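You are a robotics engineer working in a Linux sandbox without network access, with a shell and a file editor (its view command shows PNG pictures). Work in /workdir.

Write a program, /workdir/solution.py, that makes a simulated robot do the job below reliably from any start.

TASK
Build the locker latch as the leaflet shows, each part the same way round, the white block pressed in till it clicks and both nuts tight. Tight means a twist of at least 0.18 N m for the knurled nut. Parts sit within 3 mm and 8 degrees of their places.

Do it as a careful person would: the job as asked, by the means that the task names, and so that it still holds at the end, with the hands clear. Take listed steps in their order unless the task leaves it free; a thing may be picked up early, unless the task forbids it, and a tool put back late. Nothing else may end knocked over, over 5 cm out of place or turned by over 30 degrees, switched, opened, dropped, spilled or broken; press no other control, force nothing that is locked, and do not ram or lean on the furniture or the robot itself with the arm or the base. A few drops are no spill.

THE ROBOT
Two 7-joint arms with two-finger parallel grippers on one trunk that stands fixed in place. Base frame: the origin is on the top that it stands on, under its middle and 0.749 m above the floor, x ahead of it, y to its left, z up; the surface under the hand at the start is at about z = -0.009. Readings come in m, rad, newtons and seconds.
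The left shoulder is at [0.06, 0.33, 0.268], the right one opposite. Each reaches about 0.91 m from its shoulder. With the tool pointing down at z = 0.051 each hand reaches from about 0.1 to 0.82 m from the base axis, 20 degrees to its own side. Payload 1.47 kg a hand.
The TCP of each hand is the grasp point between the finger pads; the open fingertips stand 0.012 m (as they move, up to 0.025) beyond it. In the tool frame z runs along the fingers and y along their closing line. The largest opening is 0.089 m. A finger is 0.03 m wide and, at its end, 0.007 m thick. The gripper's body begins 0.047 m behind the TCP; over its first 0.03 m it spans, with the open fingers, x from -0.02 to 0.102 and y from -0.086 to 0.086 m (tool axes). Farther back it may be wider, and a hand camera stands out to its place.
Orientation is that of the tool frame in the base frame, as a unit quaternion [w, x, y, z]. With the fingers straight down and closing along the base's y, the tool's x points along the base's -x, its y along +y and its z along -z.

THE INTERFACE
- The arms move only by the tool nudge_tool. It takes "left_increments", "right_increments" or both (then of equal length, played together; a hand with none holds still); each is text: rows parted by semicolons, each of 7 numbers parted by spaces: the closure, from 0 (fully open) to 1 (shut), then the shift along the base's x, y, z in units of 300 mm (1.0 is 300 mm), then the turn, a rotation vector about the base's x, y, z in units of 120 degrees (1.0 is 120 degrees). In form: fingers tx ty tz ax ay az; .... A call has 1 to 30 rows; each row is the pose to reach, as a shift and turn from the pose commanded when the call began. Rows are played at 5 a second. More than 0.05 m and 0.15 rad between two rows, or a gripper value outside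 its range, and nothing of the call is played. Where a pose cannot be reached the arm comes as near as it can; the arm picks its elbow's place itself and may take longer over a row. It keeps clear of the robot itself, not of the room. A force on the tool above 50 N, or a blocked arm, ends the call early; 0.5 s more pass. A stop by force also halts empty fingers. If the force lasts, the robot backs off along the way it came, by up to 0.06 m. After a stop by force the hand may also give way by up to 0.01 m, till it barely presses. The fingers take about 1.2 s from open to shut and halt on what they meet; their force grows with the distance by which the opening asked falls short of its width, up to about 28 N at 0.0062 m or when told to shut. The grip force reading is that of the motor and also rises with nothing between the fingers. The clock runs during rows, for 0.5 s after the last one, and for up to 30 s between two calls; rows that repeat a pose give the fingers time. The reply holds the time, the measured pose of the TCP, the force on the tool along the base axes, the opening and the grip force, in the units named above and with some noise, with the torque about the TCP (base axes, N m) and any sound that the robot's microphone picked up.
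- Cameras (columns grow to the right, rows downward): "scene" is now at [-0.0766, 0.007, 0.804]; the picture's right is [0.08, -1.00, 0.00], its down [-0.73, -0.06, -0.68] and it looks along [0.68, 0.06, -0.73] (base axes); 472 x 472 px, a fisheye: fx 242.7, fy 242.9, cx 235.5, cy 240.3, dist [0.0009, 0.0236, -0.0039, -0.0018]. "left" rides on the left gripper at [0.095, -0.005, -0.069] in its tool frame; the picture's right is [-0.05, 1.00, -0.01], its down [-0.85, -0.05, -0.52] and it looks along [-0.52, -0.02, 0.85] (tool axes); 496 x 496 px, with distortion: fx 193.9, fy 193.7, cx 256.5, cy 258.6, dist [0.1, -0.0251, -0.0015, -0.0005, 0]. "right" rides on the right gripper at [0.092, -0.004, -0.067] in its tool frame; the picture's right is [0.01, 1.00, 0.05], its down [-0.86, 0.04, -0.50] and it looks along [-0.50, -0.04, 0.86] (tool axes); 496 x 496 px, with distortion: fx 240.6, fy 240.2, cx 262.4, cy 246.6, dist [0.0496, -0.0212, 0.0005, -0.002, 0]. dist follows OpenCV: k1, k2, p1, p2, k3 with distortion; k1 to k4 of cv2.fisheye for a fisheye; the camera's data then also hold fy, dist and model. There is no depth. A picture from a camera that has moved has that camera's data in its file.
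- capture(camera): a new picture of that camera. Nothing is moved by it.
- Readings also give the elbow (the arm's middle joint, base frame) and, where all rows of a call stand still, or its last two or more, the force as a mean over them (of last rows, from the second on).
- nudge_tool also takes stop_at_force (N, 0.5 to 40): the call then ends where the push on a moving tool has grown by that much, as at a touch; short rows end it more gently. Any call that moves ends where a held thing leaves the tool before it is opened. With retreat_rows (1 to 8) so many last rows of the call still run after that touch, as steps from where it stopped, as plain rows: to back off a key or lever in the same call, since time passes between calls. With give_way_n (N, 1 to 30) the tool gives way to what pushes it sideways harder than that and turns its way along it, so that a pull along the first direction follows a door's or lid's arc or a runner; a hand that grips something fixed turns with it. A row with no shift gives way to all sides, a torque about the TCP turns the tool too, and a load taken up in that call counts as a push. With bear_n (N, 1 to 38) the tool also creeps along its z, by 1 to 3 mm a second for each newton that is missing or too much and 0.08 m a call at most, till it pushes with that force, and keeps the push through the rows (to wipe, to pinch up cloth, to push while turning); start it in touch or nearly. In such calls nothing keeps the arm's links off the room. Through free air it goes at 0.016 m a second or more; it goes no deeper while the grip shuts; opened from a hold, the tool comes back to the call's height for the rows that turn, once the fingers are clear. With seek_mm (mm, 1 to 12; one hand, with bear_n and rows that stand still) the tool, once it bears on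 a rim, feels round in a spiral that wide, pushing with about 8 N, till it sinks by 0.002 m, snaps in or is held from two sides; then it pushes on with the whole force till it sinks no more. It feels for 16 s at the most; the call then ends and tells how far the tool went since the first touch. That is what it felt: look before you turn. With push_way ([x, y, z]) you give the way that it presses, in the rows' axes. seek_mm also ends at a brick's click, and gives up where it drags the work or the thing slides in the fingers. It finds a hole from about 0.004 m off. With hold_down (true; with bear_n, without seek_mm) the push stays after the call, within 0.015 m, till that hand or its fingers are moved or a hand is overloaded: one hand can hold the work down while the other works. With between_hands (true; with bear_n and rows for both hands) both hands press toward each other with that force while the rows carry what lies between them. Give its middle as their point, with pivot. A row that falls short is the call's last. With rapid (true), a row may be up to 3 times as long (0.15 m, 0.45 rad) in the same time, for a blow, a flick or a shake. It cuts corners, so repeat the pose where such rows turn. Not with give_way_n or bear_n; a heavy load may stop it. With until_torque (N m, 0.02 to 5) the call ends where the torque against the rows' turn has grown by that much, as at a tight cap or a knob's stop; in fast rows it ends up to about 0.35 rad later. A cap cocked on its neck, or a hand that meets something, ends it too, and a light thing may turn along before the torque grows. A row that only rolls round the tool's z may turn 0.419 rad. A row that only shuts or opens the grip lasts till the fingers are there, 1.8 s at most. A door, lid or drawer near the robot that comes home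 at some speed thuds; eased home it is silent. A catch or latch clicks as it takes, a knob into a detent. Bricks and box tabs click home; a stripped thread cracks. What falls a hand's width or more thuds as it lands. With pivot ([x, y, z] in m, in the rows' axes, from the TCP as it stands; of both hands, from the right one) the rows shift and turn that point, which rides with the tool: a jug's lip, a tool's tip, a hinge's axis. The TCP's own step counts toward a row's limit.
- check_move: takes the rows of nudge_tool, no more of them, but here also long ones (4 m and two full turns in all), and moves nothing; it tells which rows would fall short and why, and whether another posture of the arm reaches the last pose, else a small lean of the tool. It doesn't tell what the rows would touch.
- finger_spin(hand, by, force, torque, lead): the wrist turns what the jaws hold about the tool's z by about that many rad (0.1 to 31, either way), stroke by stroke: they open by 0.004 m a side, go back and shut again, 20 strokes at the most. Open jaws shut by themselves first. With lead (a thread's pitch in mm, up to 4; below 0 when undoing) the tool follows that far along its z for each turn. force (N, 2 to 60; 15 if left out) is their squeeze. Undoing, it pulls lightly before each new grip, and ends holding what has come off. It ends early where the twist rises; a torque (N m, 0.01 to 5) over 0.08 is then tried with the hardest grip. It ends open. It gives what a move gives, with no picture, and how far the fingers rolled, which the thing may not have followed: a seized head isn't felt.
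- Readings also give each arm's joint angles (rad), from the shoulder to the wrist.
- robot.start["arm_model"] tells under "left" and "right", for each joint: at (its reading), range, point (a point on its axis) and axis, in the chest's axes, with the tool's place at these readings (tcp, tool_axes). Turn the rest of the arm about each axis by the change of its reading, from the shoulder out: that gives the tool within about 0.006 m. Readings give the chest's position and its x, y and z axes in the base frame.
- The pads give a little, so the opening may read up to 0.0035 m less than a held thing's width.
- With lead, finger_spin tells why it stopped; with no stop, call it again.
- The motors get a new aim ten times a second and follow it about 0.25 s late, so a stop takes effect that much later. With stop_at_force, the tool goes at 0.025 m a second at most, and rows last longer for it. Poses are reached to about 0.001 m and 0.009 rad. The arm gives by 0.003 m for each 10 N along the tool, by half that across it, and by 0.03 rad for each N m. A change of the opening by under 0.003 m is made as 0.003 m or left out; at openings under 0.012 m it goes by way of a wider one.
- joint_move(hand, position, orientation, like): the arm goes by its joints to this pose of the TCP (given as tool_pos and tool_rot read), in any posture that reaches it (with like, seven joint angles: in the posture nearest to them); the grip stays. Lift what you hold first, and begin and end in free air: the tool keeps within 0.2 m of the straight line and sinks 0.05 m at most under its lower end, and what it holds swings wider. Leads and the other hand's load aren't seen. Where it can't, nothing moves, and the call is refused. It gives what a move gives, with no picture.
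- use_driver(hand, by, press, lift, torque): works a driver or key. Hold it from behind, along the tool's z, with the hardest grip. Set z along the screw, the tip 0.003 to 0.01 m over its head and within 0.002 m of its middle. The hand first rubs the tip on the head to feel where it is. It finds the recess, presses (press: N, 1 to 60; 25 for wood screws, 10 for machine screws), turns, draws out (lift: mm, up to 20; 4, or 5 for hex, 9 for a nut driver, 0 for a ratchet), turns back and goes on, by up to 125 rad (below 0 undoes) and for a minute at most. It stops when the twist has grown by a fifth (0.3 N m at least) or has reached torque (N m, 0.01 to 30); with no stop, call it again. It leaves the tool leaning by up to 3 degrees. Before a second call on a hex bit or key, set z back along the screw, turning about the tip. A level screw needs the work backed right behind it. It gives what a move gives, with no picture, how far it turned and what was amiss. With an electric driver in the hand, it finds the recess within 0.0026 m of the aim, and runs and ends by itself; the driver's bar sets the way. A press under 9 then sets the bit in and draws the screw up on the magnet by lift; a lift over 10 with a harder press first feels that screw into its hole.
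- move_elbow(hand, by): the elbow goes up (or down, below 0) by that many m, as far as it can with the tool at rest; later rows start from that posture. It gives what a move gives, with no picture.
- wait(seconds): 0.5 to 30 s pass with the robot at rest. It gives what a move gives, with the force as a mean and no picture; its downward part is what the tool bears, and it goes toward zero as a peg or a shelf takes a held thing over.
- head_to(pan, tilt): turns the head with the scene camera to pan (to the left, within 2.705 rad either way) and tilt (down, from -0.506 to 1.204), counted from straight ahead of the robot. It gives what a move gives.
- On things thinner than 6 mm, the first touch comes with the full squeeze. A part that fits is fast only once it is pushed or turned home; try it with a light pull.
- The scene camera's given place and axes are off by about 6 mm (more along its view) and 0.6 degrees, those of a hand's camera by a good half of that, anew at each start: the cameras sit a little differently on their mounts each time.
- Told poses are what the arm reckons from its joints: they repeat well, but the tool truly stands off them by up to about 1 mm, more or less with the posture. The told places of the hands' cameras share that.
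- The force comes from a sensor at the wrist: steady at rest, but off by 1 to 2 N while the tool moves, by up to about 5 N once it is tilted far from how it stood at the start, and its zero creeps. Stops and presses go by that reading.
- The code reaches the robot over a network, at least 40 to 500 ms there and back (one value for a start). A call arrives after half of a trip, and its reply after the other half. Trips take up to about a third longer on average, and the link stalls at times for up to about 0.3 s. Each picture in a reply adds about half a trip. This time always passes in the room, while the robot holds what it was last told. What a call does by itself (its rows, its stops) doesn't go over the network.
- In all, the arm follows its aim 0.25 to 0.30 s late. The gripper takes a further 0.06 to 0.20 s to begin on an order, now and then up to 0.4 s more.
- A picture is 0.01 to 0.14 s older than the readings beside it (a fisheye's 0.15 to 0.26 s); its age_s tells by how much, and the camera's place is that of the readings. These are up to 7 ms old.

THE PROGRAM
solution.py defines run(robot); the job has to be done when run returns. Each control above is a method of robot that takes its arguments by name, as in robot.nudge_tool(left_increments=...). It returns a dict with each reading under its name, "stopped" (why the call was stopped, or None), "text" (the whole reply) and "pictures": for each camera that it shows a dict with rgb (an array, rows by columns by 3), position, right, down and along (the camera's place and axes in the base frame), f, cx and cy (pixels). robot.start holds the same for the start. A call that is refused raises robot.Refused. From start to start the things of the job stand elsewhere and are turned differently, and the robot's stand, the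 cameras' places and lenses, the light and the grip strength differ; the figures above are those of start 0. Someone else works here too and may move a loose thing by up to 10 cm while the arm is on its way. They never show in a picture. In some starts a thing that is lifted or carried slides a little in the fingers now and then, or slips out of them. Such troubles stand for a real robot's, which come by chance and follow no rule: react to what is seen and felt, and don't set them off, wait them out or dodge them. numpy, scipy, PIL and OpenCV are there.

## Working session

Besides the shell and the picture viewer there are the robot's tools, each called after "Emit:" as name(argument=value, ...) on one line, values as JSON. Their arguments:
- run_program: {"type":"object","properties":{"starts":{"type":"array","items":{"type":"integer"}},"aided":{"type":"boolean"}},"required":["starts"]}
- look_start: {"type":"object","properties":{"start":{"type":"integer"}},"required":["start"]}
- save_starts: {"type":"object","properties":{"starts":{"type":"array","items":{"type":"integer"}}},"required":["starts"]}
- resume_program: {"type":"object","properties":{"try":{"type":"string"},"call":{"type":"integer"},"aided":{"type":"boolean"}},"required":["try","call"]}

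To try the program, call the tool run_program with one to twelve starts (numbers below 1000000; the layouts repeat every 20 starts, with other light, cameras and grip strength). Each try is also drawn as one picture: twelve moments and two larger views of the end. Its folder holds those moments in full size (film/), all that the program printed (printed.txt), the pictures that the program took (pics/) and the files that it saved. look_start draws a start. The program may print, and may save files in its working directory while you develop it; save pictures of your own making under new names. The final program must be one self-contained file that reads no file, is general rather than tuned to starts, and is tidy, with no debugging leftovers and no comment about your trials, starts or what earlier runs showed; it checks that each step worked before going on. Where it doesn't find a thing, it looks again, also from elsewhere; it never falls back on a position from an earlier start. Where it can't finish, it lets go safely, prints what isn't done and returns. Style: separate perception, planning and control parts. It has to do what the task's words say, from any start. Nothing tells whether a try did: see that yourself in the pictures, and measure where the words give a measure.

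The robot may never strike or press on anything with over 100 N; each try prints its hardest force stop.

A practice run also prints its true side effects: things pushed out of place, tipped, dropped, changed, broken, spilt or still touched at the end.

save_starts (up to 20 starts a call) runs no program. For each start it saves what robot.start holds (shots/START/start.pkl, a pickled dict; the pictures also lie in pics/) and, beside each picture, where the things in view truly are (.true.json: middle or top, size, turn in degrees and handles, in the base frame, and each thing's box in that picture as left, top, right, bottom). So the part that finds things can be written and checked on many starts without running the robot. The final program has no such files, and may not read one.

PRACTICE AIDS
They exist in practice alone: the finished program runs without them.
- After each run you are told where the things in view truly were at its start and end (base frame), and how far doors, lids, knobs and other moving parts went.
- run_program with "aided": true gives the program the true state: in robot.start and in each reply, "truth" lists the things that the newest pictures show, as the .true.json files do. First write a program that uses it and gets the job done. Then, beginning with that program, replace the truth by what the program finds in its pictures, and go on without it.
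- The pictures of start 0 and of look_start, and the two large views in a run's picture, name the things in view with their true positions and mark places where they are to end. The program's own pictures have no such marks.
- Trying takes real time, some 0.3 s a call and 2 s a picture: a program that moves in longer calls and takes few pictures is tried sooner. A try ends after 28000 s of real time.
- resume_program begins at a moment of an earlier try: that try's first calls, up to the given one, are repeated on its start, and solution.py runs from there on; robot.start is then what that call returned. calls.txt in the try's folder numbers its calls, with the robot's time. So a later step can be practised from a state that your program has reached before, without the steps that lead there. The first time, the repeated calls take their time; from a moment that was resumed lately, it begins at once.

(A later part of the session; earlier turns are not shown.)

```bash
cd /workdir && cat src/f_scene* src/h_grips*
```

```text
# =============================================================================
# Perception: what is known of the bench
# =============================================================================

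SURE = 0.85
LIKELY = 0.5


def under(body, points, margin):
    """Which points lie within a body's outline as seen from above."""
    sides = ConvexHull(body.corners[:, :2]).equations
    return (points[..., :2] @ sides[:, :2].T + sides[:, 2]).max(axis=-1) < margin


def tops(bodies, points):
    """The height of the highest of these bodies at each point."""
    above = points * [1, 1, 0] + UP
    return 1 - np.min([body.shape.cast(body.pose.local(above), -body.pose.rot[2:])[0] for body in bodies], axis=0)


def plainness(kind):
    """Sorts the parts that are easiest to tell first: the cover, then those with strong colours."""
    main = kind.shape.materials[0]
    return main != "glass", main == "steel", -MATERIALS[main][1][0], len(kind.shape.materials)


def likely_places(kind, cells, layers):
    """The places of a plan that have the most of a part's materials."""
    width = kind.shape.radius / (3 * MM) / 3
    heat = sum(np.sqrt(np.maximum(blurred(layer, width) - 1.2 * blurred(layer, 3 * width), 0) + 0.003)
               * {"steel": 0.3, "chrome": 0, "slot": 0, "hole": 2}.get(name, 1)
               for name, layer in zip(MATERIALS, layers) if name in kind.shape.materials)
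    peaks = (heat == ndimage.maximum_filter(heat, int(6 * width))) & (heat > np.median(heat) + 0.06)
    return cells[peaks][np.argsort(-heat[peaks])][:5 if kind.turns < ROUND else 16]


@dataclass(eq=False)
class Part:
    """One part of the kit. Its pose is None while it is held or lost; its seat, while it is loose."""
    kind: Kind
    pose: Pose = None
    seat: int = None
    fastened: bool = False

    @property
    def body(self):
        return Body(self.kind.shape, self.pose)


class Scene:
    """The board with the case, the things round it and the parts."""

    def __init__(self):
        self.kinds, self.parts, self.colours, self.refuted = [], [], {}, []
        self.table = self.board = self.fittings = self.case = self.leaflet = self.basket = None

    def locate(self, case_pose):
        """Lays the bench out round a rough pose of the case."""
        self.set_board(USUAL_SCALE, case_pose)
        self.case = Body(USUAL_CASE, case_pose, 0.01)
        self.leaflet = Body(EASEL, self.table.pose @ Pose(pos=(0, 0.2, 0)), 0.03)

    def set_board(self, scale, pose):
        self.board, self.fittings = (Body(shape.scaled(scale), pose) for shape in (BOARD, FITTINGS))
        self.table = Body(TABLE, pose.raised(-self.board.shape.size[2]))

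    def furniture(self):
        """The tall things that stand about."""
        wall = self.leaflet and Body(WALL, self.leaflet.pose, 0.02)
        return [body for body in (self.leaflet, wall, self.basket, *ROBOT_STAND) if body]

    def low_things(self):
        fixed = [self.table, self.board, self.fittings, self.case] if self.board else []
        return fixed + [part.body for part in self.parts if part.pose]

    def obstacles(self):
        return self.low_things() + self.furniture()

    @property
    def free_height(self):
        """Above this height there is nothing but furniture."""
        return self.board.pose.pos[2] + 0.06 if self.board else 0.29

    def near(self, place, reach):
        return [body for body in self.low_things()
                if body is self.table or body.distances(place[None], 2 * reach)[0] < reach]

    def loose(self, kind=None):
        return [part for part in self.parts if part.seat is None and kind in (None, part.kind)]

    def lost(self, kind=None):
        return [part for part in self.loose(kind) if not part.pose]

    def seat_pose(self, kind, seat):
        return self.case.pose @ Pose(pos=kind.seats[seat])

    def measure(self, views, scale, case_pose):
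        """Takes over the calibration, and finds the board and the colours of the bench."""
        self.case = Body(CASE.scaled(scale), case_pose)
        self.set_board(scale, fit_pose(views, BOARD.scaled(scale), case_pose, [2 * MM, 2 * MM, 0, 0, 0, 0.01]))
        self.kinds = [kind.scaled(scale) for kind in KIT]
        self.parts = [Part(kind) for kind in self.kinds for _ in kind.seats]
        patches = (self.board.pose(grid(0.35, 0.13, 5 * MM) + [0, 0.033, 0]),
                   self.table.pose(grid(0.2, 0.04, 5 * MM) - [0, 0.16, 0]))
        for camera in {view.camera for view in views}:
            own = [view for view in views if view.camera == camera]
            self.colours[camera] = [np.median(np.vstack([view.colours_at(patch) for view in own]), axis=0)
                                    for patch in patches]

    def read(self, view):
        """Adds to a view what its colours tell, once those of the bench are known."""
        if view.camera in self.colours:
            view.materials = weigh_materials(view, *self.colours[view.camera], self.board)
        return view

    def find_leaflet(self, views, half, step, margin):
        """Searches near where the leaflet should be; tells whether it is there."""
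        pose = search_edges(views, SHEET, self.leaflet.pose, half, np.linspace(-2.4, 2.4, 9) * half[1], step)
        self.leaflet = Body(EASEL, fit_pose(views, SHEET, pose, [step, step, 0, 0, 0, 0.02]), margin)
        note("leaflet", self.leaflet.pose.pos * 1000, pose.yaw / DEG, edge_support(views, SHEET, self.leaflet.pose)[0])  # DEV
        return edge_support(views, SHEET, self.leaflet.pose)[0] > 0.5

    def find_basket(self, views):
        """Looks for a basket beyond either end of the board."""
        trials = []
        for end, scale in itertools.product((-1, 1), (0.93, 0.98, 1.03, 1.08)):
            shape, pose = BASKET.scaled(scale), self.table.pose @ Pose(pos=(end * 0.51, 0.05, 0))
            facing = [view for view in views if view.sees(view.project(pose(shape.points))).mean() > 0.25]
            if facing:
                pose = likeness(facing, shape, pose, grid(0.05, 0.12, 6 * MM).reshape(-1, 3) @ pose.rot.T)[1]
                pose = search_edges(facing, shape, pose, (0.03, 0.02), np.arange(-6, 7, 2) * DEG, 3 * MM)
                trials.append((*settle(facing, shape, pose, [3 * MM, 3 * MM, 2 * MM, 0, 0, 0.02]), scale))
        for score, pose, scale in best_of(trials):
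            note("basket", pose.pos * 1000, pose.yaw / DEG, scale, score)  # DEV
            self.basket = Body(FULL_BASKET.scaled(scale), pose, 4 * MM) if score > 0.3 else None

    def open_views(self, views, place, radius, count):
        """The views that show a place best, from different sides."""
        points = place + radius * BALL * [1, 1, 0.3]
        worth = {}
        for view in views:
            shown = view.sees(view.project(points))
            for body in self.furniture() if shown.mean() > 0.6 else ():
                shown &= ~body.hides(view.pose.pos, points)
            if shown.mean() > 0.6:
                worth[view] = shown.mean() ** 2 * unit(view.pose.pos - place)[2] ** 0.5 / view.pixel_size(place)
        chosen = []
        while worth and len(chosen) < count:
            chosen.append(max(worth, key=worth.get))
            del worth[chosen[-1]]
            for view in worth:
                worth[view] *= min(0.6 + angle_between(view.pose.pos - place, chosen[-1].pose.pos - place), 1)
        return chosen

    def material_map(self, views):
        """A plan of the bench: its cells, and for each layer how much of it they show."""
        cells = self.board.pose(grid(0.54, 0.3, 3 * MM) - [0, 0.04, 0])
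        points = cells.reshape(-1, 3)
        points[:, 2] = tops([self.table, self.board], points) + 13 * MM
        total, count = np.zeros((len(LAYERS), len(points)), np.float32), np.zeros(len(points), np.float32)
        for view in views:
            pixels = view.project(points)
            column, row = np.clip(pixels + 0.5, 0, min(view.clear.shape) - 1).astype(int).T
            shown = view.sees(pixels)
            for body in self.furniture():
                shown[shown] = ~body.hides(view.pose.pos, points[shown])
            weight = shown * (0.3 / np.linalg.norm(points - view.pose.pos, axis=1)) ** 3
            total += np.maximum(view.materials[:, row, column], 0) * np.float32(weight / 100)
            count += weight
        return cells, (total / (count + 0.05)).reshape(-1, *cells.shape[:2])

    def find_parts(self, views):
        """Looks in these views for all parts whose place isn't known."""
        cells, layers = self.material_map(views)
        finds = []
        for kind in sorted(filter(self.lost, self.kinds), key=plainness):
            taken = [self.case, *(part.body for part in self.parts if part.pose)]
            vacant = np.all([~under(body, cells, 6 * MM) for body in taken], axis=0)
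            for place in likely_places(kind, cells, layers * np.where(vacant, 1, 0.1)):
                if any(other is kind and norm((place - spot)[:2]) < 8 * MM for other, spot in self.refuted):
                    continue
                score, pose, _ = self.recognise_at(views, kind, place)
                note("   ", kind.name, place * 1000, score, _) if score > 0.45 else None  # DEV
                finds.append((score, kind, pose))
                self.adopt(finds[-1:], SURE)
                if not self.lost(kind):
                    break
        self.adopt(finds, LIKELY)

    def adopt(self, finds, least):
        """Gives lost parts the best of these finds, where no other part lies."""
        for score, kind, pose in best_of(finds, len(finds)):
            if score > least and self.lost(kind):
                body, others = Body(kind.shape, pose), [part.body for part in self.parts if part.pose]
                if all(body.gap(other, MM) > -2 * MM and norm(body.middle - other.middle) > 8 * MM for other in others):
                    self.lost(kind)[0].pose = pose

    def recognise_at(self, views, kind, place, count=4):
        """The score, the pose and the lead over other poses of a part of this kind near a place."""
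        radius = kind.shape.radius
        neighbours = self.near(np.r_[place[:2], self.board.pose.pos[2] + 0.01], radius + 0.03)
        heights = tops(neighbours, place + grid(0.8 * radius, 0.8 * radius, 3 * MM).reshape(-1, 3))
        levels = np.unique(np.quantile(heights, [0.02, 0.3, 0.6, 0.85, 0.97], method="nearest").round(4))
        place = np.r_[place[:2], np.median(heights) + 8 * MM]
        views = self.open_views(views, place, radius, count)
        return recognise(views, kind, place, levels, neighbours) if views else (0, None, 0)

    def refit(self, views, kind, pose, spread, reach=0.0):
        """The score and pose of a part that should be within a level reach of this pose."""
        if reach:
            pose = likeness(views, kind.shape, pose, grid(reach, reach, MM).reshape(-1, 3))[1]
        screens = [body for body in self.near(pose.pos, 0.06) if body is not self.table]
        return settle(views, kind.shape, pose, spread, screens)

    def seated_pose(self, views, kind, seat):
        """The pose of a part that these views show in or just over its seat, the right way round; or None."""
        place = self.seat_pose(kind, seat)
        [(score, pose)] = best_of(self.refit(views, kind, place.raised(height), TIPPED)
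                                  for height in np.arange(0, kind.proud + MM, 3 * MM))
        rivals = [self.refit(views, kind, other, LEVEL)[0] for other in look_alikes(kind.shape, pose)
                  if kind.turn_between(pose, other) > 1]
        shift, spin = np.split(place.step_to(pose), 2)
        shift[2] -= np.clip(shift[2], 0, kind.proud)
        note("check", kind.name, score, max(rivals + [0]), edge_support(views, kind.shape, pose)[0], place.step_to(pose) * 1000); mark(self, "check", kind, pose, len(views), score)  # DEV
        true = norm(shift) < 2 * MM and norm(spin[:2] if kind.turns == ROUND else spin) < 5.5 * DEG
        shown = score > LIKELY or edge_support(views, kind.shape, pose)[0] > 0.65
        return pose if true and shown and score > max(rivals, default=0) - 0.05 else None

    def opaque(self, *more):
        """The parts, and more bodies, that hide what lies behind them."""
        bodies = [part.body for part in self.parts if part.pose] + list(more)
        return [body for body in bodies if "glass" not in body.shape.materials]

    def sight_case(self, view, extra):
        """The case's pose as this view tells it, with an extra body in the way."""
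        shape, believed, screens = self.case.shape, self.case.pose, self.opaque(extra)
        starts = believed, search_edges([view], shape, believed, (3 * MM, 3 * MM), [0], 0.75 * MM)
        poses = [fit_pose([view], shape, start, [MM, MM, 0.5 * MM, 0.003, 0.003, 0.01], (4, 3, 2, 1.5), screens)
                 for start in starts]
        [(share, pose)] = best_of((edge_support([view], shape, pose, screens)[0], pose) for pose in poses)
        note("   case", believed.step_to(pose) * 1000, share)  # DEV
        return pose if share > 0.3 else believed

    def anchor(self, view, extra):
        """Shifts a view so that it shows the case just where it is taken to be."""
        view.told = self.case.pose @ self.sight_case(view, extra).inv() @ view.told


# =============================================================================
# Planning: where to look from
# =============================================================================

EYE = np.array([0.093, 0.0, -0.068])


def eye_pose(place, distance, heading, tilt, lean, aside=0.0):
    """The tool pose whose camera sees a place from this far off, leaning toward its heading."""
    rot = tool_axes(heading, tilt)
    way = unit(UP + flat(heading) * np.tan(lean) + rot[:, 1] * np.tan(aside))
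    return Pose(rot, place + way * distance - rot @ EYE)


def viewpoint(space, furniture, place, distance, angles, seen, wish, insistence, tilts):
    """The cost and the tool pose of the easiest clear view of a place that is unlike those seen.

    It has one of the angles and tilts, and a heading near to the wish.
    """
    options = []
    for swing, (rank, tilt), angle in itertools.product(np.arange(-180, 180, 20) * DEG, enumerate(tilts), angles):
        tool = eye_pose(place, distance, wish + swing, tilt * DEG, *np.multiply(angle, DEG))
        sameness = sum(max(0.55 - angle_between(tool(EYE) - place, view.pose.pos - place), 0) for view in seen)
        options.append((insistence * abs(swing) + 0.25 * rank + 5 * sameness, tool))
    best, points = (np.inf, None), place + 0.02 * BALL * [1, 1, 0]
    for cost, wanted in cheapest(options):
        tool = space.lifted_clear(wanted) if cost < best[0] else None
        if tool:
            cost += 15 * (tool.pos[2] - wanted.pos[2])
            cost += 4 * np.any([body.hides(tool(EYE), points) for body in furniture], axis=0).mean()
            if cost < best[0]:
                best = cheapest([best, (cost + space.approach(tool)[0], tool)])[0]
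    return best


# =============================================================================
# Planning: grips
# =============================================================================

HOVER = 0.03
RELEASE_PLAY = 0.005
FINGER_ROOM = 1.3 * MM
STRADDLE = 0.0165  # an opening that clears a bush and still meets a lever
# How far short of lying flat, and how high over the ground, a part may be let go where the fingers are in the way.
RELEASES = ((0, 0), (0.15, 0), (0.35, 0), (0.15, 3 * MM), (0.15, 6 * MM))


@dataclass(eq=False)
class Transfer:
    """Taking a part at one pose and putting it at another.

    `hold` is the tool in the part's frame, `way` roughly the tool's poses between the two.
    The fingers come with this `opening` and close to this `width`.
    """
    cost: float
    hand: str = None
    opening: float = None
    width: float = None
    hold: Pose = None
    pick: Pose = None
    place: Pose = None
    way: list = None


def way_out(tool):
    """The direction in which open fingers leave a part: between upward and back along them."""
    across = tool.rot[:, 1]
    return unit(unit(UP - across * across[2]) - tool.rot[:, 2])


def backed_off(tool, by=HOVER):
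    return tool.shifted(way_out(tool) * by)


def holds_along(kind, pinch, rot, ups, lifts):
    """The holds on a pinch with these tool axes, firmest first, each with its cost.

    With each of the `ups` pointing up and the part lifted so far, the hand stays above the ground.
    """
    spots = grid(1, 1, 0.125).reshape(-1, 3)[:, [0, 2, 1]] * [pinch.half[0], 0, pinch.half[1]]
    spots = spots @ pinch.frame.rot.T @ rot
    first, last = spots[:, 2].min(), spots[:, 2].max()
    depths = np.arange(min(last + MM, first + 0.026), first + min(last - first, 4 * MM) / 1.5, -1.2 * MM)
    aside, depth = (values.reshape(-1, 1) for values in np.meshgrid(np.arange(-9, 10) * 1.5 * MM, depths))
    share = ((np.abs(spots[:, 0] - aside) < 13 * MM) & (spots[:, 2] < depth - 0.5 * MM)).mean(axis=1)
    tools = pinch.frame.pos + np.c_[aside, 0 * aside, depth - finger_reach(pinch.width)] @ rot.T
    usable = share > pinch.least
    hand = gripper(Pose(rot), pinch.width + RELEASE_PLAY).corners
    for up, lift in zip(ups, lifts):
        usable &= tools @ up + (hand @ up).min() + lift > (kind.shape.corners @ up).min() + FINGER_ROOM
    costs = 2.5 * (1 - np.sqrt(share)) + 20 * np.abs(aside[:, 0])
    order = [i for i in np.argsort(costs) if usable[i]]
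    if kind.turns == ROUND:  # turning the hand makes room as well as shifting it would
        order = [i for k, i in enumerate(order) if depth[i] not in depth[order[:k]]]
    return [(costs[i], Pose(rot, tools[i])) for i in order]


def hold_families(kind, pose, up, slant, lift):
    """Yields the ways to set the fingers on a part so that it can be put down with `up` upward.

    Each is a least cost, the pinch's width, its holds, and the twins of the pose that it is for.
    As the part is put down, the hand is tilted by no more than the slant.
    """
    alike = {}
    for twin in kind.twins(pose):
        alike.setdefault(tuple(np.rint(twin.rot[2] * 8)), []).append(twin)
    for twins, pinch, sign, angle in itertools.product(alike.values(), kind.pinches, (1, -1), range(0, 360, 5)):
        rot = pinch.frame.rot @ turn([0, angle * DEG, 0]) @ np.diag([sign, sign, 1])
        ups = np.array([twins[0].rot[2], up])
        tilts, rolls = np.arccos(np.clip(-ups @ rot[:, 2], -1, 1)), np.abs(ups @ rot[:, 1])
        if tilts.max() < 68 * DEG and rolls.max() < 0.75 and tilts[1] < slant:
            holds = holds_along(kind, pinch, rot, ups, (0, lift))
            base = pinch.cost + 0.5 * tilts @ tilts + 2 * rolls.sum() + (2 if slant < 1 and tilts[1] > DEG else 0)
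            if holds:
                yield base + holds[0][0], pinch.width, [(base + cost, hold) for cost, hold in holds], twins


class Planner:
    """Chooses the hand, the grip and the place for moving a part.

    It avoids what the earlier transfers of the part have tried in vain.
    The open fingers have this much play round the part.
    """

    def __init__(self, scene, part, spaces, tools, busy, earlier, play):
        self.scene, self.kind, self.pose = scene, part.kind, part.pose
        self.spaces, self.tools, self.busy, self.play = spaces, tools, busy, play
        self.failed = [old for old in earlier if norm(old.pick.pos - part.pose.pos) < 0.03]
        self.was_moved = any(norm(old.place.pos - part.pose.pos) < 0.03 for old in earlier)
        self.obstacles = [body for body in scene.obstacles() if body.pose is not part.pose]

    def to_seat(self, seat):
        slant = DEG if self.kind.fastening == "thread" else 16 * DEG
        places = self.kind.twins(self.scene.seat_pose(self.kind, seat).raised(self.kind.drop))
        return self.transfer(places, UP, slant)

    def press(self, seat):
        """The hand, the opening and the last tool pose for pressing the part home with the fingertips."""
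        opening = STRADDLE if self.kind.fastening == "press" else 0.0
        tcp = self.scene.seat_pose(self.kind, seat).pos + UP * (self.kind.shape.size[2] + finger_reach(opening))
        options = []
        for (hand, space), heading in itertools.product(self.spaces.items(), np.arange(0, 360, 30) * DEG):
            tool = Pose(tool_axes(self.scene.case.pose.yaw + heading), tcp)
            cost = space.approach(tool.raised(HOVER), [tool])[0] + (hand != self.busy)
            cost += 0.1 * abs(wrap(heading_of(tool) - heading_of(self.tools[hand])))
            options.append((cost - Space(None, self.obstacles, opening).room(tool, 4 * MM) / MM, hand, opening, tool))
        return cheapest(options)[0][1:]

    def to_free_spot(self):
        """A transfer to open ground that leaves the part upright, or as near to it as can be."""
        now, spots = self.pose.rot[2], self.free_spots()
        for up in sorted(self.kind.rests, key=lambda rest: 0.5 * (self.was_moved and rest @ now > 0.9) - rest[2]):
            facing = max((twin.rot[2] for twin in self.kind.twins(self.pose)), key=lambda old: round(old @ up, 2))
            for spot, (short, lift) in itertools.product(spots, RELEASES):
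                nearly = unit(up + short * facing)
                places = [self.kind.resting(nearly, yaw, spot + UP * lift) for yaw in np.arange(0, 360, 30) * DEG]
                if transfer := self.transfer(places, nearly, np.pi, lift):
                    return transfer
        return None

    def free_spots(self, count=3):
        """Places on the board with the most room round them, best where both hands reach."""
        board = self.scene.board
        spots = board.pose(grid(*board.shape.size[:2] / 2 - 0.035, 0.01).reshape(-1, 3)
                           + board.shape.middle * [1, 1, 0])
        things = [body for body in self.obstacles if body not in (board, self.scene.table)]
        room = np.min([body.distances(spots + UP * height, 0.075) for body in things
                       for height in (5 * MM, 10 * MM)], axis=0)
        worth = np.where(under(self.scene.case, spots, 0) | (room < self.kind.shape.radius + 0.01), -1, room)
        for space in self.spaces.values():
            reach = np.linalg.norm((spots - space.linkage.shoulder)[:, :2], axis=1)
            worth -= 0.25 * np.maximum(np.abs(reach - 0.45) - 0.13, 0)
        chosen = []
        while len(chosen) < count and worth.max() > -0.5:
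            chosen.append(spots[worth.argmax()])
            worth[np.linalg.norm(spots - chosen[-1], axis=1) < 0.1] = -1
        return chosen

    def has_room(self, tool, opening):
        """Whether the hand has room at a pose and on its way out of it."""
        space, hover = Space(None, self.obstacles, opening), backed_off(tool)
        poses = tool, hover, backed_off(tool, HOVER / 2), hover.raised(HOVER), hover.raised(2 * HOVER)
        return tool.rot[2, 2] < -0.3 and all(space.room(pose, 0.005) > FINGER_ROOM for pose in poses)

    def fits(self, hold, width):
        """Whether the fingers miss the rest of the part, even if they are set a little off."""
        body = Body(self.kind.shape, Pose())
        return all(gripper(hold @ Pose(pos=(off, 0, MM)), width + 0.3 * MM).gap(body, MM) > 0 for off in (-MM, MM))

    @staticmethod
    def easiest(hold, poses, heading, judge):
        """The least effort for holding the part at one of these poses, that pose and its way."""
        best = np.inf, None, None
        for cost, pose in cheapest((0.1 * abs(wrap(heading_of(pose @ hold) - heading)), pose) for pose in poses):
            if cost + 0.25 < best[0]:
                effort, way = judge(pose @ hold)
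                best = cheapest([best, (cost + effort, pose, way)])[0]
        return best

    def arrival(self, hand, tool):
        """The cost and the posture for setting a hand's fingers at this pose."""
        effort, posture = self.spaces[hand].approach(backed_off(tool), [tool])
        for old in self.failed:
            alike = max(0.6 - norm((old.pick @ old.hold).step_to(tool)[3:]), 0)
            effort += 0.5 + 5 * alike if hand == old.hand else alike
        return effort - 60 * min(gripper(tool, 0.04).gap(body, 0.015) - 0.015 for body in ROBOT_STAND), posture

    def transfer(self, places, up, slant, lift=0.0):
        """The best transfer to one of these places, where the part's direction `up` is upward; or None."""
        best = Transfer(16)
        for least, width, holds, twins in cheapest(hold_families(self.kind, self.pose, up, slant, lift))[:80]:
            if least + 0.3 > best.cost:
                break
            for cost, hold, picks, roomy in self.clear_hold(width, holds, twins, places):
                for hand, space in self.spaces.items():
                    first, pick, posture = self.easiest(hold, picks, heading_of(self.tools[hand]),
                                                        lambda tool: self.arrival(hand, tool))
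                    first += cost + 0.4 * (hand != self.busy)
                    if first < best.cost:
                        second, place, way = self.easiest(hold, roomy, heading_of(pick @ hold),
                                                          lambda tool: space.carry(pick @ hold, posture, tool))
                        if first + second < best.cost:
                            best = Transfer(first + second, hand, width + self.play, width, hold, pick, place, way)
        return best if best.hand else None

    def clear_hold(self, width, holds, twins, places):
        """Yields the firmest of the holds that has room at both ends, with the poses where it has."""
        space = Space(None, self.obstacles, width)
        twins = [twin for twin in twins if space.room(backed_off(twin @ holds[0][1]), MM) > -0.008]
        for cost, hold in holds if twins else ():
            if self.fits(hold, width):
                picks = [twin for twin in twins if self.has_room(twin @ hold, width + self.play)]
                roomy = picks and [place for place in places if self.has_room(place @ hold, width + RELEASE_PLAY)]
                if roomy:
                    yield cost, hold, picks, roomy
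                    return
```

```bash
cd /workdir && cat src/d_camera* src/e2_colour*
```

```text
# =============================================================================
# Perception: cameras
# =============================================================================

def sample(image, pixels):
    """Bilinear samples of an image at an array of (column, row) places."""
    places = np.asarray(pixels, np.float32).reshape(-1, 2)
    count, width = len(places), 1024
    padded = np.zeros((count // width + 1, width, 2), np.float32)
    padded.reshape(-1, 2)[:count] = places
    values = cv2.remap(image, padded, None, cv2.INTER_LINEAR, borderMode=cv2.BORDER_REPLICATE)
    values = values.reshape((-1,) + image.shape[2:])[:count]
    return values.reshape(np.shape(pixels)[:-1] + image.shape[2:])


def log_colours(rgb):
    """Log brightness, red against green and yellow against blue.

    A shadow moves only the first; a colour cast adds a constant to each.
    """
    mix = np.array([[1 / 3, 1, 0.5], [1 / 3, -1, 0.5], [1 / 3, 0, -1]], np.float32)
    return np.log(np.asarray(rgb, np.float32) + 12) @ mix


class View:
    """One picture with its camera.

    `mount` is the camera's true place in the frame of its told one. All views
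    of a camera share it, so a better calibration reaches older pictures too.
    """

    def __init__(self, camera, picture, mount, robot_hulls):
        self.camera, self.materials = camera, None
        self.rgb = np.asarray(picture["rgb"], np.float32)
        self.focal = np.array([picture["f"], picture.get("fy", picture["f"])], float)
        self.centre = np.array([picture["cx"], picture["cy"]], float)
        self.fisheye = picture.get("model") == "fisheye"
        self.dist = np.array(picture.get("dist", np.zeros(5)), float)
        u, _, vt = np.linalg.svd(np.array([picture[k] for k in ("right", "down", "along")]).T)
        self.told = Pose(u @ vt, picture["position"])
        self.mount = mount
        self.robot_hulls, self.grains = robot_hulls, {}

    @property
    def pose(self):
        return self.told @ Pose().stepped(self.mount)

    @cached_property
    def colours(self):
        return log_colours(cv2.GaussianBlur(self.rgb, (0, 0), 0.7))

    def grain(self, blur):
        """The edges at this blur as double-angle vectors, each as long as the edge is sure."""
        if blur not in self.grains:
            colours = log_colours(cv2.GaussianBlur(self.rgb, (0, 0), blur) + 12) * np.float32([1, 0.7, 0.8])
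            gx, gy = (cv2.Sobel(colours, -1, *order, scale=blur / 8) for order in ((1, 0), (0, 1)))
            double = np.dstack([(gx * gx - gy * gy).sum(axis=2), (2 * gx * gy).sum(axis=2)])
            power = np.linalg.norm(double, axis=2)
            noise = 12 * np.median(power[self.clear > 0]) + 0.012 ** 2
            self.grains[blur] = double * (self.clear / (power + noise))[..., None]
        return self.grains[blur]

    def project(self, points):
        local = self.pose.local(points)
        if self.fisheye:
            radius = np.hypot(local[..., 0], local[..., 1]) + 1e-12
            angle = np.arctan2(radius, local[..., 2])
            bent = angle * np.polyval(np.r_[self.dist[3::-1], 1], np.minimum(angle, 1.4) ** 2)
            return local[..., :2] * (bent / radius)[..., None] * self.focal + self.centre
        k1, k2, p1, p2, k3 = self.dist
        ahead = np.maximum(local[..., 2], 1e-3)
        x, y = local[..., 0] / ahead, local[..., 1] / ahead
        r2 = x * x + y * y
        inside = r2 < 3.5
        r2 = np.minimum(r2, 3.5)
        gain = 1 + r2 * (k1 + r2 * (k2 + r2 * k3))
        bent = np.stack([x * gain + inside * (2 * p1 * x * y + p2 * (r2 + 2 * x * x)),
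                         y * gain + inside * (2 * p2 * x * y + p1 * (r2 + 2 * y * y))], axis=-1)
        return bent * self.focal + self.centre

    def rays(self, pixels):
        """Unit directions in the base frame through these pixels."""
        bent = ((np.asarray(pixels, float) - self.centre) / self.focal).reshape(-1, 1, 2)
        if self.fisheye:
            straight = cv2.fisheye.undistortPoints(bent, np.eye(3), self.dist[:4])
        else:
            straight = cv2.undistortPointsIter(bent, np.eye(3), self.dist, None, None,
                                               (cv2.TERM_CRITERIA_COUNT, 15, 0))
        local = np.c_[straight.reshape(-1, 2), np.ones(len(bent))]
        return unit(local @ self.pose.rot.T).reshape(np.shape(pixels)[:-1] + (3,))

    def on_level(self, pixels, height):
        """Where the rays through these pixels meet a level plane."""
        rays, eye = self.rays(pixels), self.pose.pos
        return eye + rays * (height - eye[2]) / np.minimum(rays[..., 2:], -1e-3)

    def sees(self, pixels):
        """Which pixels lie in the picture and aren't hidden by the robot."""
        top = np.array(self.clear.shape[::-1]) - 1
        index = np.clip(np.rint(pixels), 0, top).astype(int)
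        return self.clear[index[..., 1], index[..., 0]] > 0

    def colours_at(self, points):
        pixels = self.project(points)
        return sample(self.colours, pixels)[self.sees(pixels)]

    def outside(self, hulls):
        """A mask of the pixels that none of these convex hulls covers."""
        mask = np.ones(self.rgb.shape[:2], np.uint8)
        for points in hulls:
            points = points[self.pose.local(points)[:, 2] > 5 * MM]
            if len(points) > 2:
                pixels = np.clip(self.project(points), -3000, 3000)
                cv2.fillConvexPoly(mask, cv2.convexHull(np.rint(pixels).astype(np.int32)), 0)
        return cv2.erode(mask, np.ones((3, 3), np.uint8))

    @cached_property
    def clear(self):
        return np.pad(self.outside(self.robot_hulls)[3:-3, 3:-3], 3)

    def recalibrated(self):
        """Drops what was worked out with an earlier mount."""
        self.__dict__.pop("clear", None)
        self.grains.clear()

    def blended(self, others):
        """A view in which only the dark fingers stand out, as they are in the same place in all the others."""
        view, rgb = copy.copy(self), np.quantile([other.rgb for other in (self, *others)], 0.75, axis=0)
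        view.rgb, view.robot_hulls, view.grains = np.float32(np.maximum(rgb, 0.4 * np.median(rgb))), [], {}
        view.recalibrated()
        return view

    def pixel_size(self, point):
        """The width that one pixel covers at this point."""
        ray = point - self.pose.pos
        side = unit(np.cross(ray, self.pose.rot[:, 1])) * MM
        return MM / max(norm(self.project(point + side) - self.project(point)), 1e-6)


# =============================================================================
# Perception: fitting shapes to the edges in pictures
# =============================================================================

class EdgeMatch:
    """The visible edge samples of a placed shape, paired with edges in one view."""

    def __init__(self, view, shape, pose, reach, screens=()):
        eye = view.pose.pos
        index, crease = shape.visible_edges(pose.local(eye))
        world = pose(shape.points[index])
        pixels = view.project(world)
        along = view.project(world + shape.tangents[index] @ pose.rot.T * 0.1 * MM) - pixels
        normals = unit(along)[:, ::-1] * [1, -1]
        shown = view.sees(pixels + normals) & view.sees(pixels - normals)
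        beside = cdist(pixels[crease], pixels[~crease]) < reach + 3
        beside &= np.abs(normals[crease] @ normals[~crease].T) > 0.85
        shown[crease] &= ~beside.any(axis=1)
        for screen in screens:
            shown &= ~screen.hides(eye, world)
        self.view, self.index = view, index[shown]
        self.points, self.normals = shape.points[self.index], normals[shown]
        self.lengths = (shape.lengths[index] * np.linalg.norm(along, axis=1) / (0.1 * MM))[shown]
        self.offsets, self.strength = self._search(pixels[shown], unit(along[shown]), reach)
        self.targets = pixels[shown] + self.normals * self.offsets[:, None]
        self.weights = self.strength * np.minimum(self.lengths, 3) / 3

    def _search(self, pixels, along, reach):
        """The best edge across each sample: its offset and a strength from 0 to 1."""
        steps = np.arange(-np.ceil(reach) - 1.5, np.ceil(reach) + 1.6, 0.5)
        lines = pixels[:, None] + steps[:, None] * self.normals[:, None]
        rgb = sum(sample(self.view.rgb, lines + along[:, None] * k) for k in (-1.3, 0, 1.3)) / 3
        change = rgb[:, 3:-1] + rgb[:, 4:] - rgb[:, 1:-3] - rgb[:, :-4]
        mean = rgb.mean(axis=1, keepdims=True) + 25
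        shade = (change * unit(mean)).sum(axis=2) ** 2
        slope = np.sqrt(shade + 3 * np.maximum((change ** 2).sum(axis=2) - shade, 0))
        slope /= np.linalg.norm(mean, axis=2)
        left, middle, right, steps = slope[:, :-2], slope[:, 1:-1], slope[:, 2:], steps[3:-3]
        peaks = middle * (middle >= left) * (middle > right)
        best = (peaks * np.exp(-0.5 * (steps / (0.7 * reach)) ** 2)).argmax(axis=1)
        pick = np.arange(len(best)), best
        bend = np.minimum(left[pick] + right[pick] - 2 * middle[pick], -1e-6)
        fine = np.clip(0.25 * (left[pick] - right[pick]) / bend, -0.3, 0.3)
        contrast = np.maximum(peaks[pick] - 0.04, 0) ** 2
        return steps[best] + fine, contrast / (contrast + 0.06 ** 2)

    def misses(self, pose, scale=1.0):
        """How many pixels each sample lies off its edge with the shape at this pose."""
        pixels = self.view.project(pose(self.points * scale))
        return ((pixels - self.targets) * self.normals).sum(axis=1)

    def agreement(self):
        """For each sample, from 0 to 1, how surely an edge lies on it."""
        return self.strength * np.exp(-0.5 * (self.offsets / 0.8) ** 2)


def edge_support(views, shape, pose, screens=()):
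    """The share of a shape's visible edges that lies on edges in the views, and their length in pixels."""
    matches = [EdgeMatch(view, shape, pose, 1.5, screens) for view in views]
    total = sum(m.lengths.sum() for m in matches)
    return float(sum(m.lengths @ m.agreement() for m in matches) / max(total, 1e-6)), total


def robust_solve(misses, weights, start, spread, tolerance):
    """Gauss-Newton on weighted misses with outliers, each unknown held near zero by its spread."""
    free = np.flatnonzero(spread > 0)
    base = misses(start)
    probes = 1e-5 * np.eye(len(start))[free]
    slopes = np.stack([misses(start + p) - base for p in probes], axis=1) / 1e-5 * spread[free]
    step = np.zeros(len(free))
    for _ in range(5):
        trust = weights / (1 + ((base + slopes @ step) / tolerance) ** 2) ** 2
        system = slopes.T @ (slopes * trust[:, None]) + np.eye(len(free))
        step = -np.linalg.solve(system, slopes.T @ (trust * base) + start[free] / spread[free])
    result = start.copy()
    result[free] += step * spread[free]
    return result


def fit_pose(views, shape, pose, spread, reaches=(4, 2.5, 1.5), screens=(), axes=None):
    """The pose that puts a shape onto its edges in the views.

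    `spread` says how far it may shift along and turn about the `axes`.
    """
    axes = np.eye(3) if axes is None else axes
    pivot = Pose(axes, pose(shape.middle))
    rest = pivot.inv() @ pose
    step, spread = np.zeros(6), np.asarray(spread, float)

    def placed(step):
        return pivot @ Pose().stepped(step) @ rest

    for reach in reaches:
        matches = [EdgeMatch(v, shape, placed(step), reach, screens) for v in views]
        step = robust_solve(lambda s: np.concatenate([m.misses(placed(s)) for m in matches]),
                            np.concatenate([m.weights for m in matches]), step, spread, 0.6 * reach)
    return placed(step)


# =============================================================================
# Perception: recognising parts by their colours and edges
# =============================================================================

# Ranges of log brightness, saturation and hue (degrees), all against the board's grey.
# A material without a hue may take on the colour of the table.
MATERIALS = {
    "red": ((-3, 3), (0.28, 9), (8, 44)),
    "orange": ((-3, 3), (0.3, 9), (41, 72)),
    "brass": ((-3, 3), (0.3, 9), (60, 105)),
    "yellow": ((-3, 3), (0.4, 9), (66, 100)),
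    "green": ((-3, -0.2), (0.22, 9), (150, 220)),
    "blue": ((-3, 3), (0.26, 9), (212, 270)),
    "glass": ((-0.8, 0.3), (0.045, 0.25), (180, 265)),
    "white": ((-0.6, 3), (0.035, 0.2), (25, 125)),
    "steel": ((-1.3, 3), (-1, 0.09), None),
    "chrome": ((-2, 3), (-1, 0.2), None),
    "black": ((-9, -0.5), (-1, 0.15), None),
    "hole": ((-9, -0.1), (-1, 9), None),
    "slot": ((-9, 0.2), (-1, 0.3), None),
}
LAYERS = [*MATERIALS, "any", "plain"]


def within(values, low, high, softness):
    return np.clip(0.5 + np.minimum(values - low, high - values) / softness, 0, 1)


def blurred(image, width):
    return cv2.GaussianBlur(image, (0, 0), width)


def dark_dots(image, size):
    """How much darker each pixel is than what lies round it on all sides."""
    lines = np.ones((1, size)), np.ones((size, 1)), np.eye(size), np.eye(size)[::-1]
    return np.min([cv2.morphologyEx(image, cv2.MORPH_BLACKHAT, np.uint8(line)) for line in lines], axis=0)


def weigh_materials(view, grey, table_colour, board):
    """For each layer and pixel, from -100 to 100, how the pixel speaks for that material."""
    table, tint = np.float32(table_colour - grey), view.colours - np.float32(grey)
    tint[view.rgb.min(axis=2) > 215, 1:] = 0.02, 0.05  # glare has no colour of its own
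    bare = view.outside(board.hulls())[..., None] * table
    pixels_per_mm = MM * view.focal[0] / max(view.pose.pos[2] - board.pose.pos[2], 0.08)
    light = cv2.resize((tint - bare)[..., 0] * view.clear, None, fx=0.25, fy=0.25)
    light = cv2.medianBlur(np.uint8(np.clip(light, -0.3, 0.3) * 400 + 128), int(10 * pixels_per_mm) * 2 + 3)
    tint[..., 0] -= cv2.resize(np.float32(light) - 128, tint.shape[1::-1]) / 400
    brightness, chroma, contrast = tint[..., 0], tint[..., 1:], tint - bare

    hue_change = np.linalg.norm(blurred(contrast[..., 1:], 0.8), axis=2) / (0.06 + 0.2 * np.abs(bare[..., 1]))
    odd = within(np.hypot(np.maximum(contrast[..., 0] / 0.15, -contrast[..., 0] / 0.4), hue_change), 1, 1e3, 0.8)
    unshaded = within(np.hypot(np.maximum(contrast[..., 0], 0) / 0.12, hue_change), 1, 1e3, 1.2)
    peak, dip = (cv2.morphologyEx(brightness, way, np.ones((int(3 * pixels_per_mm) * 2 + 3,) * 2))
                 for way in (cv2.MORPH_TOPHAT, cv2.MORPH_BLACKHAT))
    glint = cv2.dilate(within(blurred(peak, 0.8), 0.22, 9, 0.25), np.ones((int(pixels_per_mm) * 2 + 1,) * 2))
    dot = within(dark_dots(brightness, int(5 * pixels_per_mm) * 2 + 5), 0.2, 9, 0.2)
    signs = {"steel": 0.15 * odd + 0.55 * unshaded, "chrome": 1.6 * glint - 0.6, "hole": 1.8 * dot - 0.8,
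             "slot": 1.6 * within(dip, 0.15, 9, 0.15) - 0.6}

    saturation, hue = cv2.cartToPolar(chroma[..., 0], chroma[..., 1], angleInDegrees=True)
    mirrored = np.clip(chroma @ table[1:] / (table[1:] @ table[1:] + 1e-4), 0, 1.3)
    own_saturation = np.linalg.norm(chroma - mirrored[..., None] * table[1:], axis=2)
    layers = []
    for name, (shades, strengths, hues) in MATERIALS.items():
        amount = saturation if hues else own_saturation
        fit = within(brightness, *shades, 0.3) * within(amount, *strengths, 0.02 + 0.3 * amount)
        fit *= within(hue, *hues, 10) if hues else 1
        layers.append(fit * signs.get(name, odd) - (1 - fit))
    return np.int8(np.array([*layers, 2 * odd - 1, 0 * odd]) * (100 * view.clear))


def sweep_colours(view, shape, pose, shifts, screens=()):
    """For each shift of a shape, how well the colours match, up to 1.

    Its materials should show inside its outline, and its main one not round it.
    Each further material counts as a mark, however small it is.
    """
    eye, middle = view.pose.pos, pose(shape.middle)
    cells = grid(1.3, 1.3, 1 / 10) * shape.radius
    points = Pose(turn_onto(UP, unit(eye - middle)), middle)(cells).reshape(-1, 3)
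    distance, solid = shape.cast(pose.local(eye), (points - eye) @ pose.rot)
    pixels, inside = view.project(points), np.isfinite(distance)
    beyond = ndimage.distance_transform_edt(~inside.reshape(cells.shape[:2])).ravel()
    ring, inside = (beyond > 1.5) & (beyond < 3.5) & view.sees(pixels), inside & view.sees(pixels)
    for screen in screens:
        inside[inside] = ~screen.hides(eye, eye + (points - eye)[inside] * distance[inside, None])
    layers = np.array([LAYERS.index(material) for material in shape.materials])
    layer = layers[solid[inside]]
    count = np.bincount(layer, minlength=1)[layer]
    weights = np.where(layer == layers[0], 0.85 / (count + 6), 0.25 / (count + 2))
    moved = pixels + (view.project(middle + shifts) - view.project(middle))[:, None]
    columns, rows = np.clip(moved + 0.5, 0, min(view.clear.shape) - 1).astype(int).transpose(2, 0, 1)
    match = view.materials[layer, rows[:, inside], columns[:, inside]] @ weights
    spill = np.maximum(view.materials[layers[0], rows[:, ring], columns[:, ring]], 0).sum(axis=1)
    return (match - 1.3 * spill / (ring.sum() + 1)) / 100


def likeness(views, shape, pose, shifts):
    """The best score of a shape over these shifts, and its pose there."""
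    scores = np.mean([sweep_colours(view, shape, pose, shifts) + sweep_edges(view, shape, pose, shifts, 2 * MM)
                      for view in views], axis=0)
    return scores.max(), pose.shifted(shifts[scores.argmax()])


def best_of(trials, count=1):
    return sorted(trials, key=lambda trial: -trial[0])[:count]


def climb(views, shape, pose):
    """Tips and shifts a shape step by step for as long as it looks more alike."""
    shifts = np.array(list(itertools.product(np.arange(-2, 3) * 1.5 * MM, repeat=3)))
    score, pose = likeness(views, shape, pose, shifts)
    for angle in np.array([6, 6, 6, 4, 4, 2]) * MM / shape.radius:
        pivot = Pose(pos=pose(shape.middle))
        tipped = [pivot @ Pose(turn(axis * angle)) @ pivot.inv() @ pose for axis in (X, -X, Y, -Y, Z, -Z)]
        [(score, pose)] = best_of([(score, pose), *(likeness(views, shape, p, shifts) for p in tipped)])
    return pose


def settle(views, shape, pose, spread, screens=()):
    """Fits a shape to the edges; gives its score, up to about 2, and its pose.

    A pose gains by each edge that it explains and loses by each that it lacks.
    """
    pose = fit_pose(views, shape, pose, spread, screens=screens)
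    share, length = edge_support(views, shape, pose, screens)
    usual = sum(10 * shape.radius / view.pixel_size(pose(shape.middle)) for view in views)
    colours = np.mean([sweep_colours(view, shape, pose, np.zeros((1, 3)), screens) for view in views])
    return colours + 0.3 + (share - 0.3) * length / usual, pose


def look_alikes(shape, pose):
    """The poses that leave the bulk of a shape where it is, but turned over or end for end."""
    bulk = np.vstack([solid.corners for solid in shape.solids if len(solid.corners) < 20] or [shape.corners])
    size, pivot = np.ptp(bulk, axis=0), Pose(pos=(bulk.min(axis=0) + bulk.max(axis=0)) / 2)
    return [pose @ pivot @ Pose(rot) @ pivot.inv() for rot in Rotation.create_group("O").as_matrix()
            if np.abs(np.abs(rot) @ size - size).max() < 3.5 * MM and np.trace(rot) < 2.9]


LEVEL = np.array([2 * MM, 2 * MM, 0.7 * MM, 0.003, 0.003, 0.1])
TIPPED = np.array([2 * MM, 2 * MM, 2 * MM, 0.1, 0.1, 0.1])


def rough_poses(views, kind, place, levels):
    """The best few ways for a part to lie on one of the levels near a place, with their scores."""
    radius = kind.shape.radius
    across = grid(*[8 * MM + 0.12 * radius] * 2, 2 * MM + 0.02 * radius).reshape(-1, 3)
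    shifts = np.vstack([across + UP * level for level in levels])
    trials = []
    for up in kind.rests:
        span = 2 * np.pi / (kind.turns if abs(up[2]) > 0.999 else 1)
        for yaw in np.arange(0, span, min(20 * DEG, 8 * MM / radius)):
            trials.append(likeness(views, kind.shape, kind.resting(up, yaw, place * [1, 1, 0]), shifts))
    return best_of(trials, 4)


def recognise(views, kind, place, levels, neighbours):
    """Finds a part near a place, on whatever face it lies or leans.

    Gives its score, its pose, and by how much this beats any other way round.
    """
    shape = kind.shape

    def judged(start, spread):
        score, pose = settle(views, shape, start, spread, [b for b in neighbours if b.shape is not TABLE])
        gap = min(Body(shape, pose).gap(body, 6 * MM) for body in neighbours)
        return score - 0.05 * max(abs(gap) / MM - 1.5, 0), kind.unrolled(pose)

    trials = rough_poses(views[:2], kind, place, levels)
    if trials[0][0] < 0.45:
        return *trials[0], 0
    finds, spread = [judged(start, LEVEL) for _, start in trials], LEVEL
    [(score, pose)] = best_of(finds)
    if len(levels) > 1 or score < 1:
        leaning = [judged(climb(views[:3], shape, start), TIPPED) for _, start in trials[:3]]
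        if best_of(leaning)[0][0] > score + 0.08:
            finds, pose, spread = leaning, best_of(leaning)[0][1], TIPPED
    finds += [judged(other, spread) for other in look_alikes(shape, pose) if kind.turn_between(pose, other) > 1]
    [(score, pose)] = best_of(finds)
    rival = max([0, *(value for value, other in finds if kind.turn_between(pose, other) > 1)])
    return score, pose, score - rival
```

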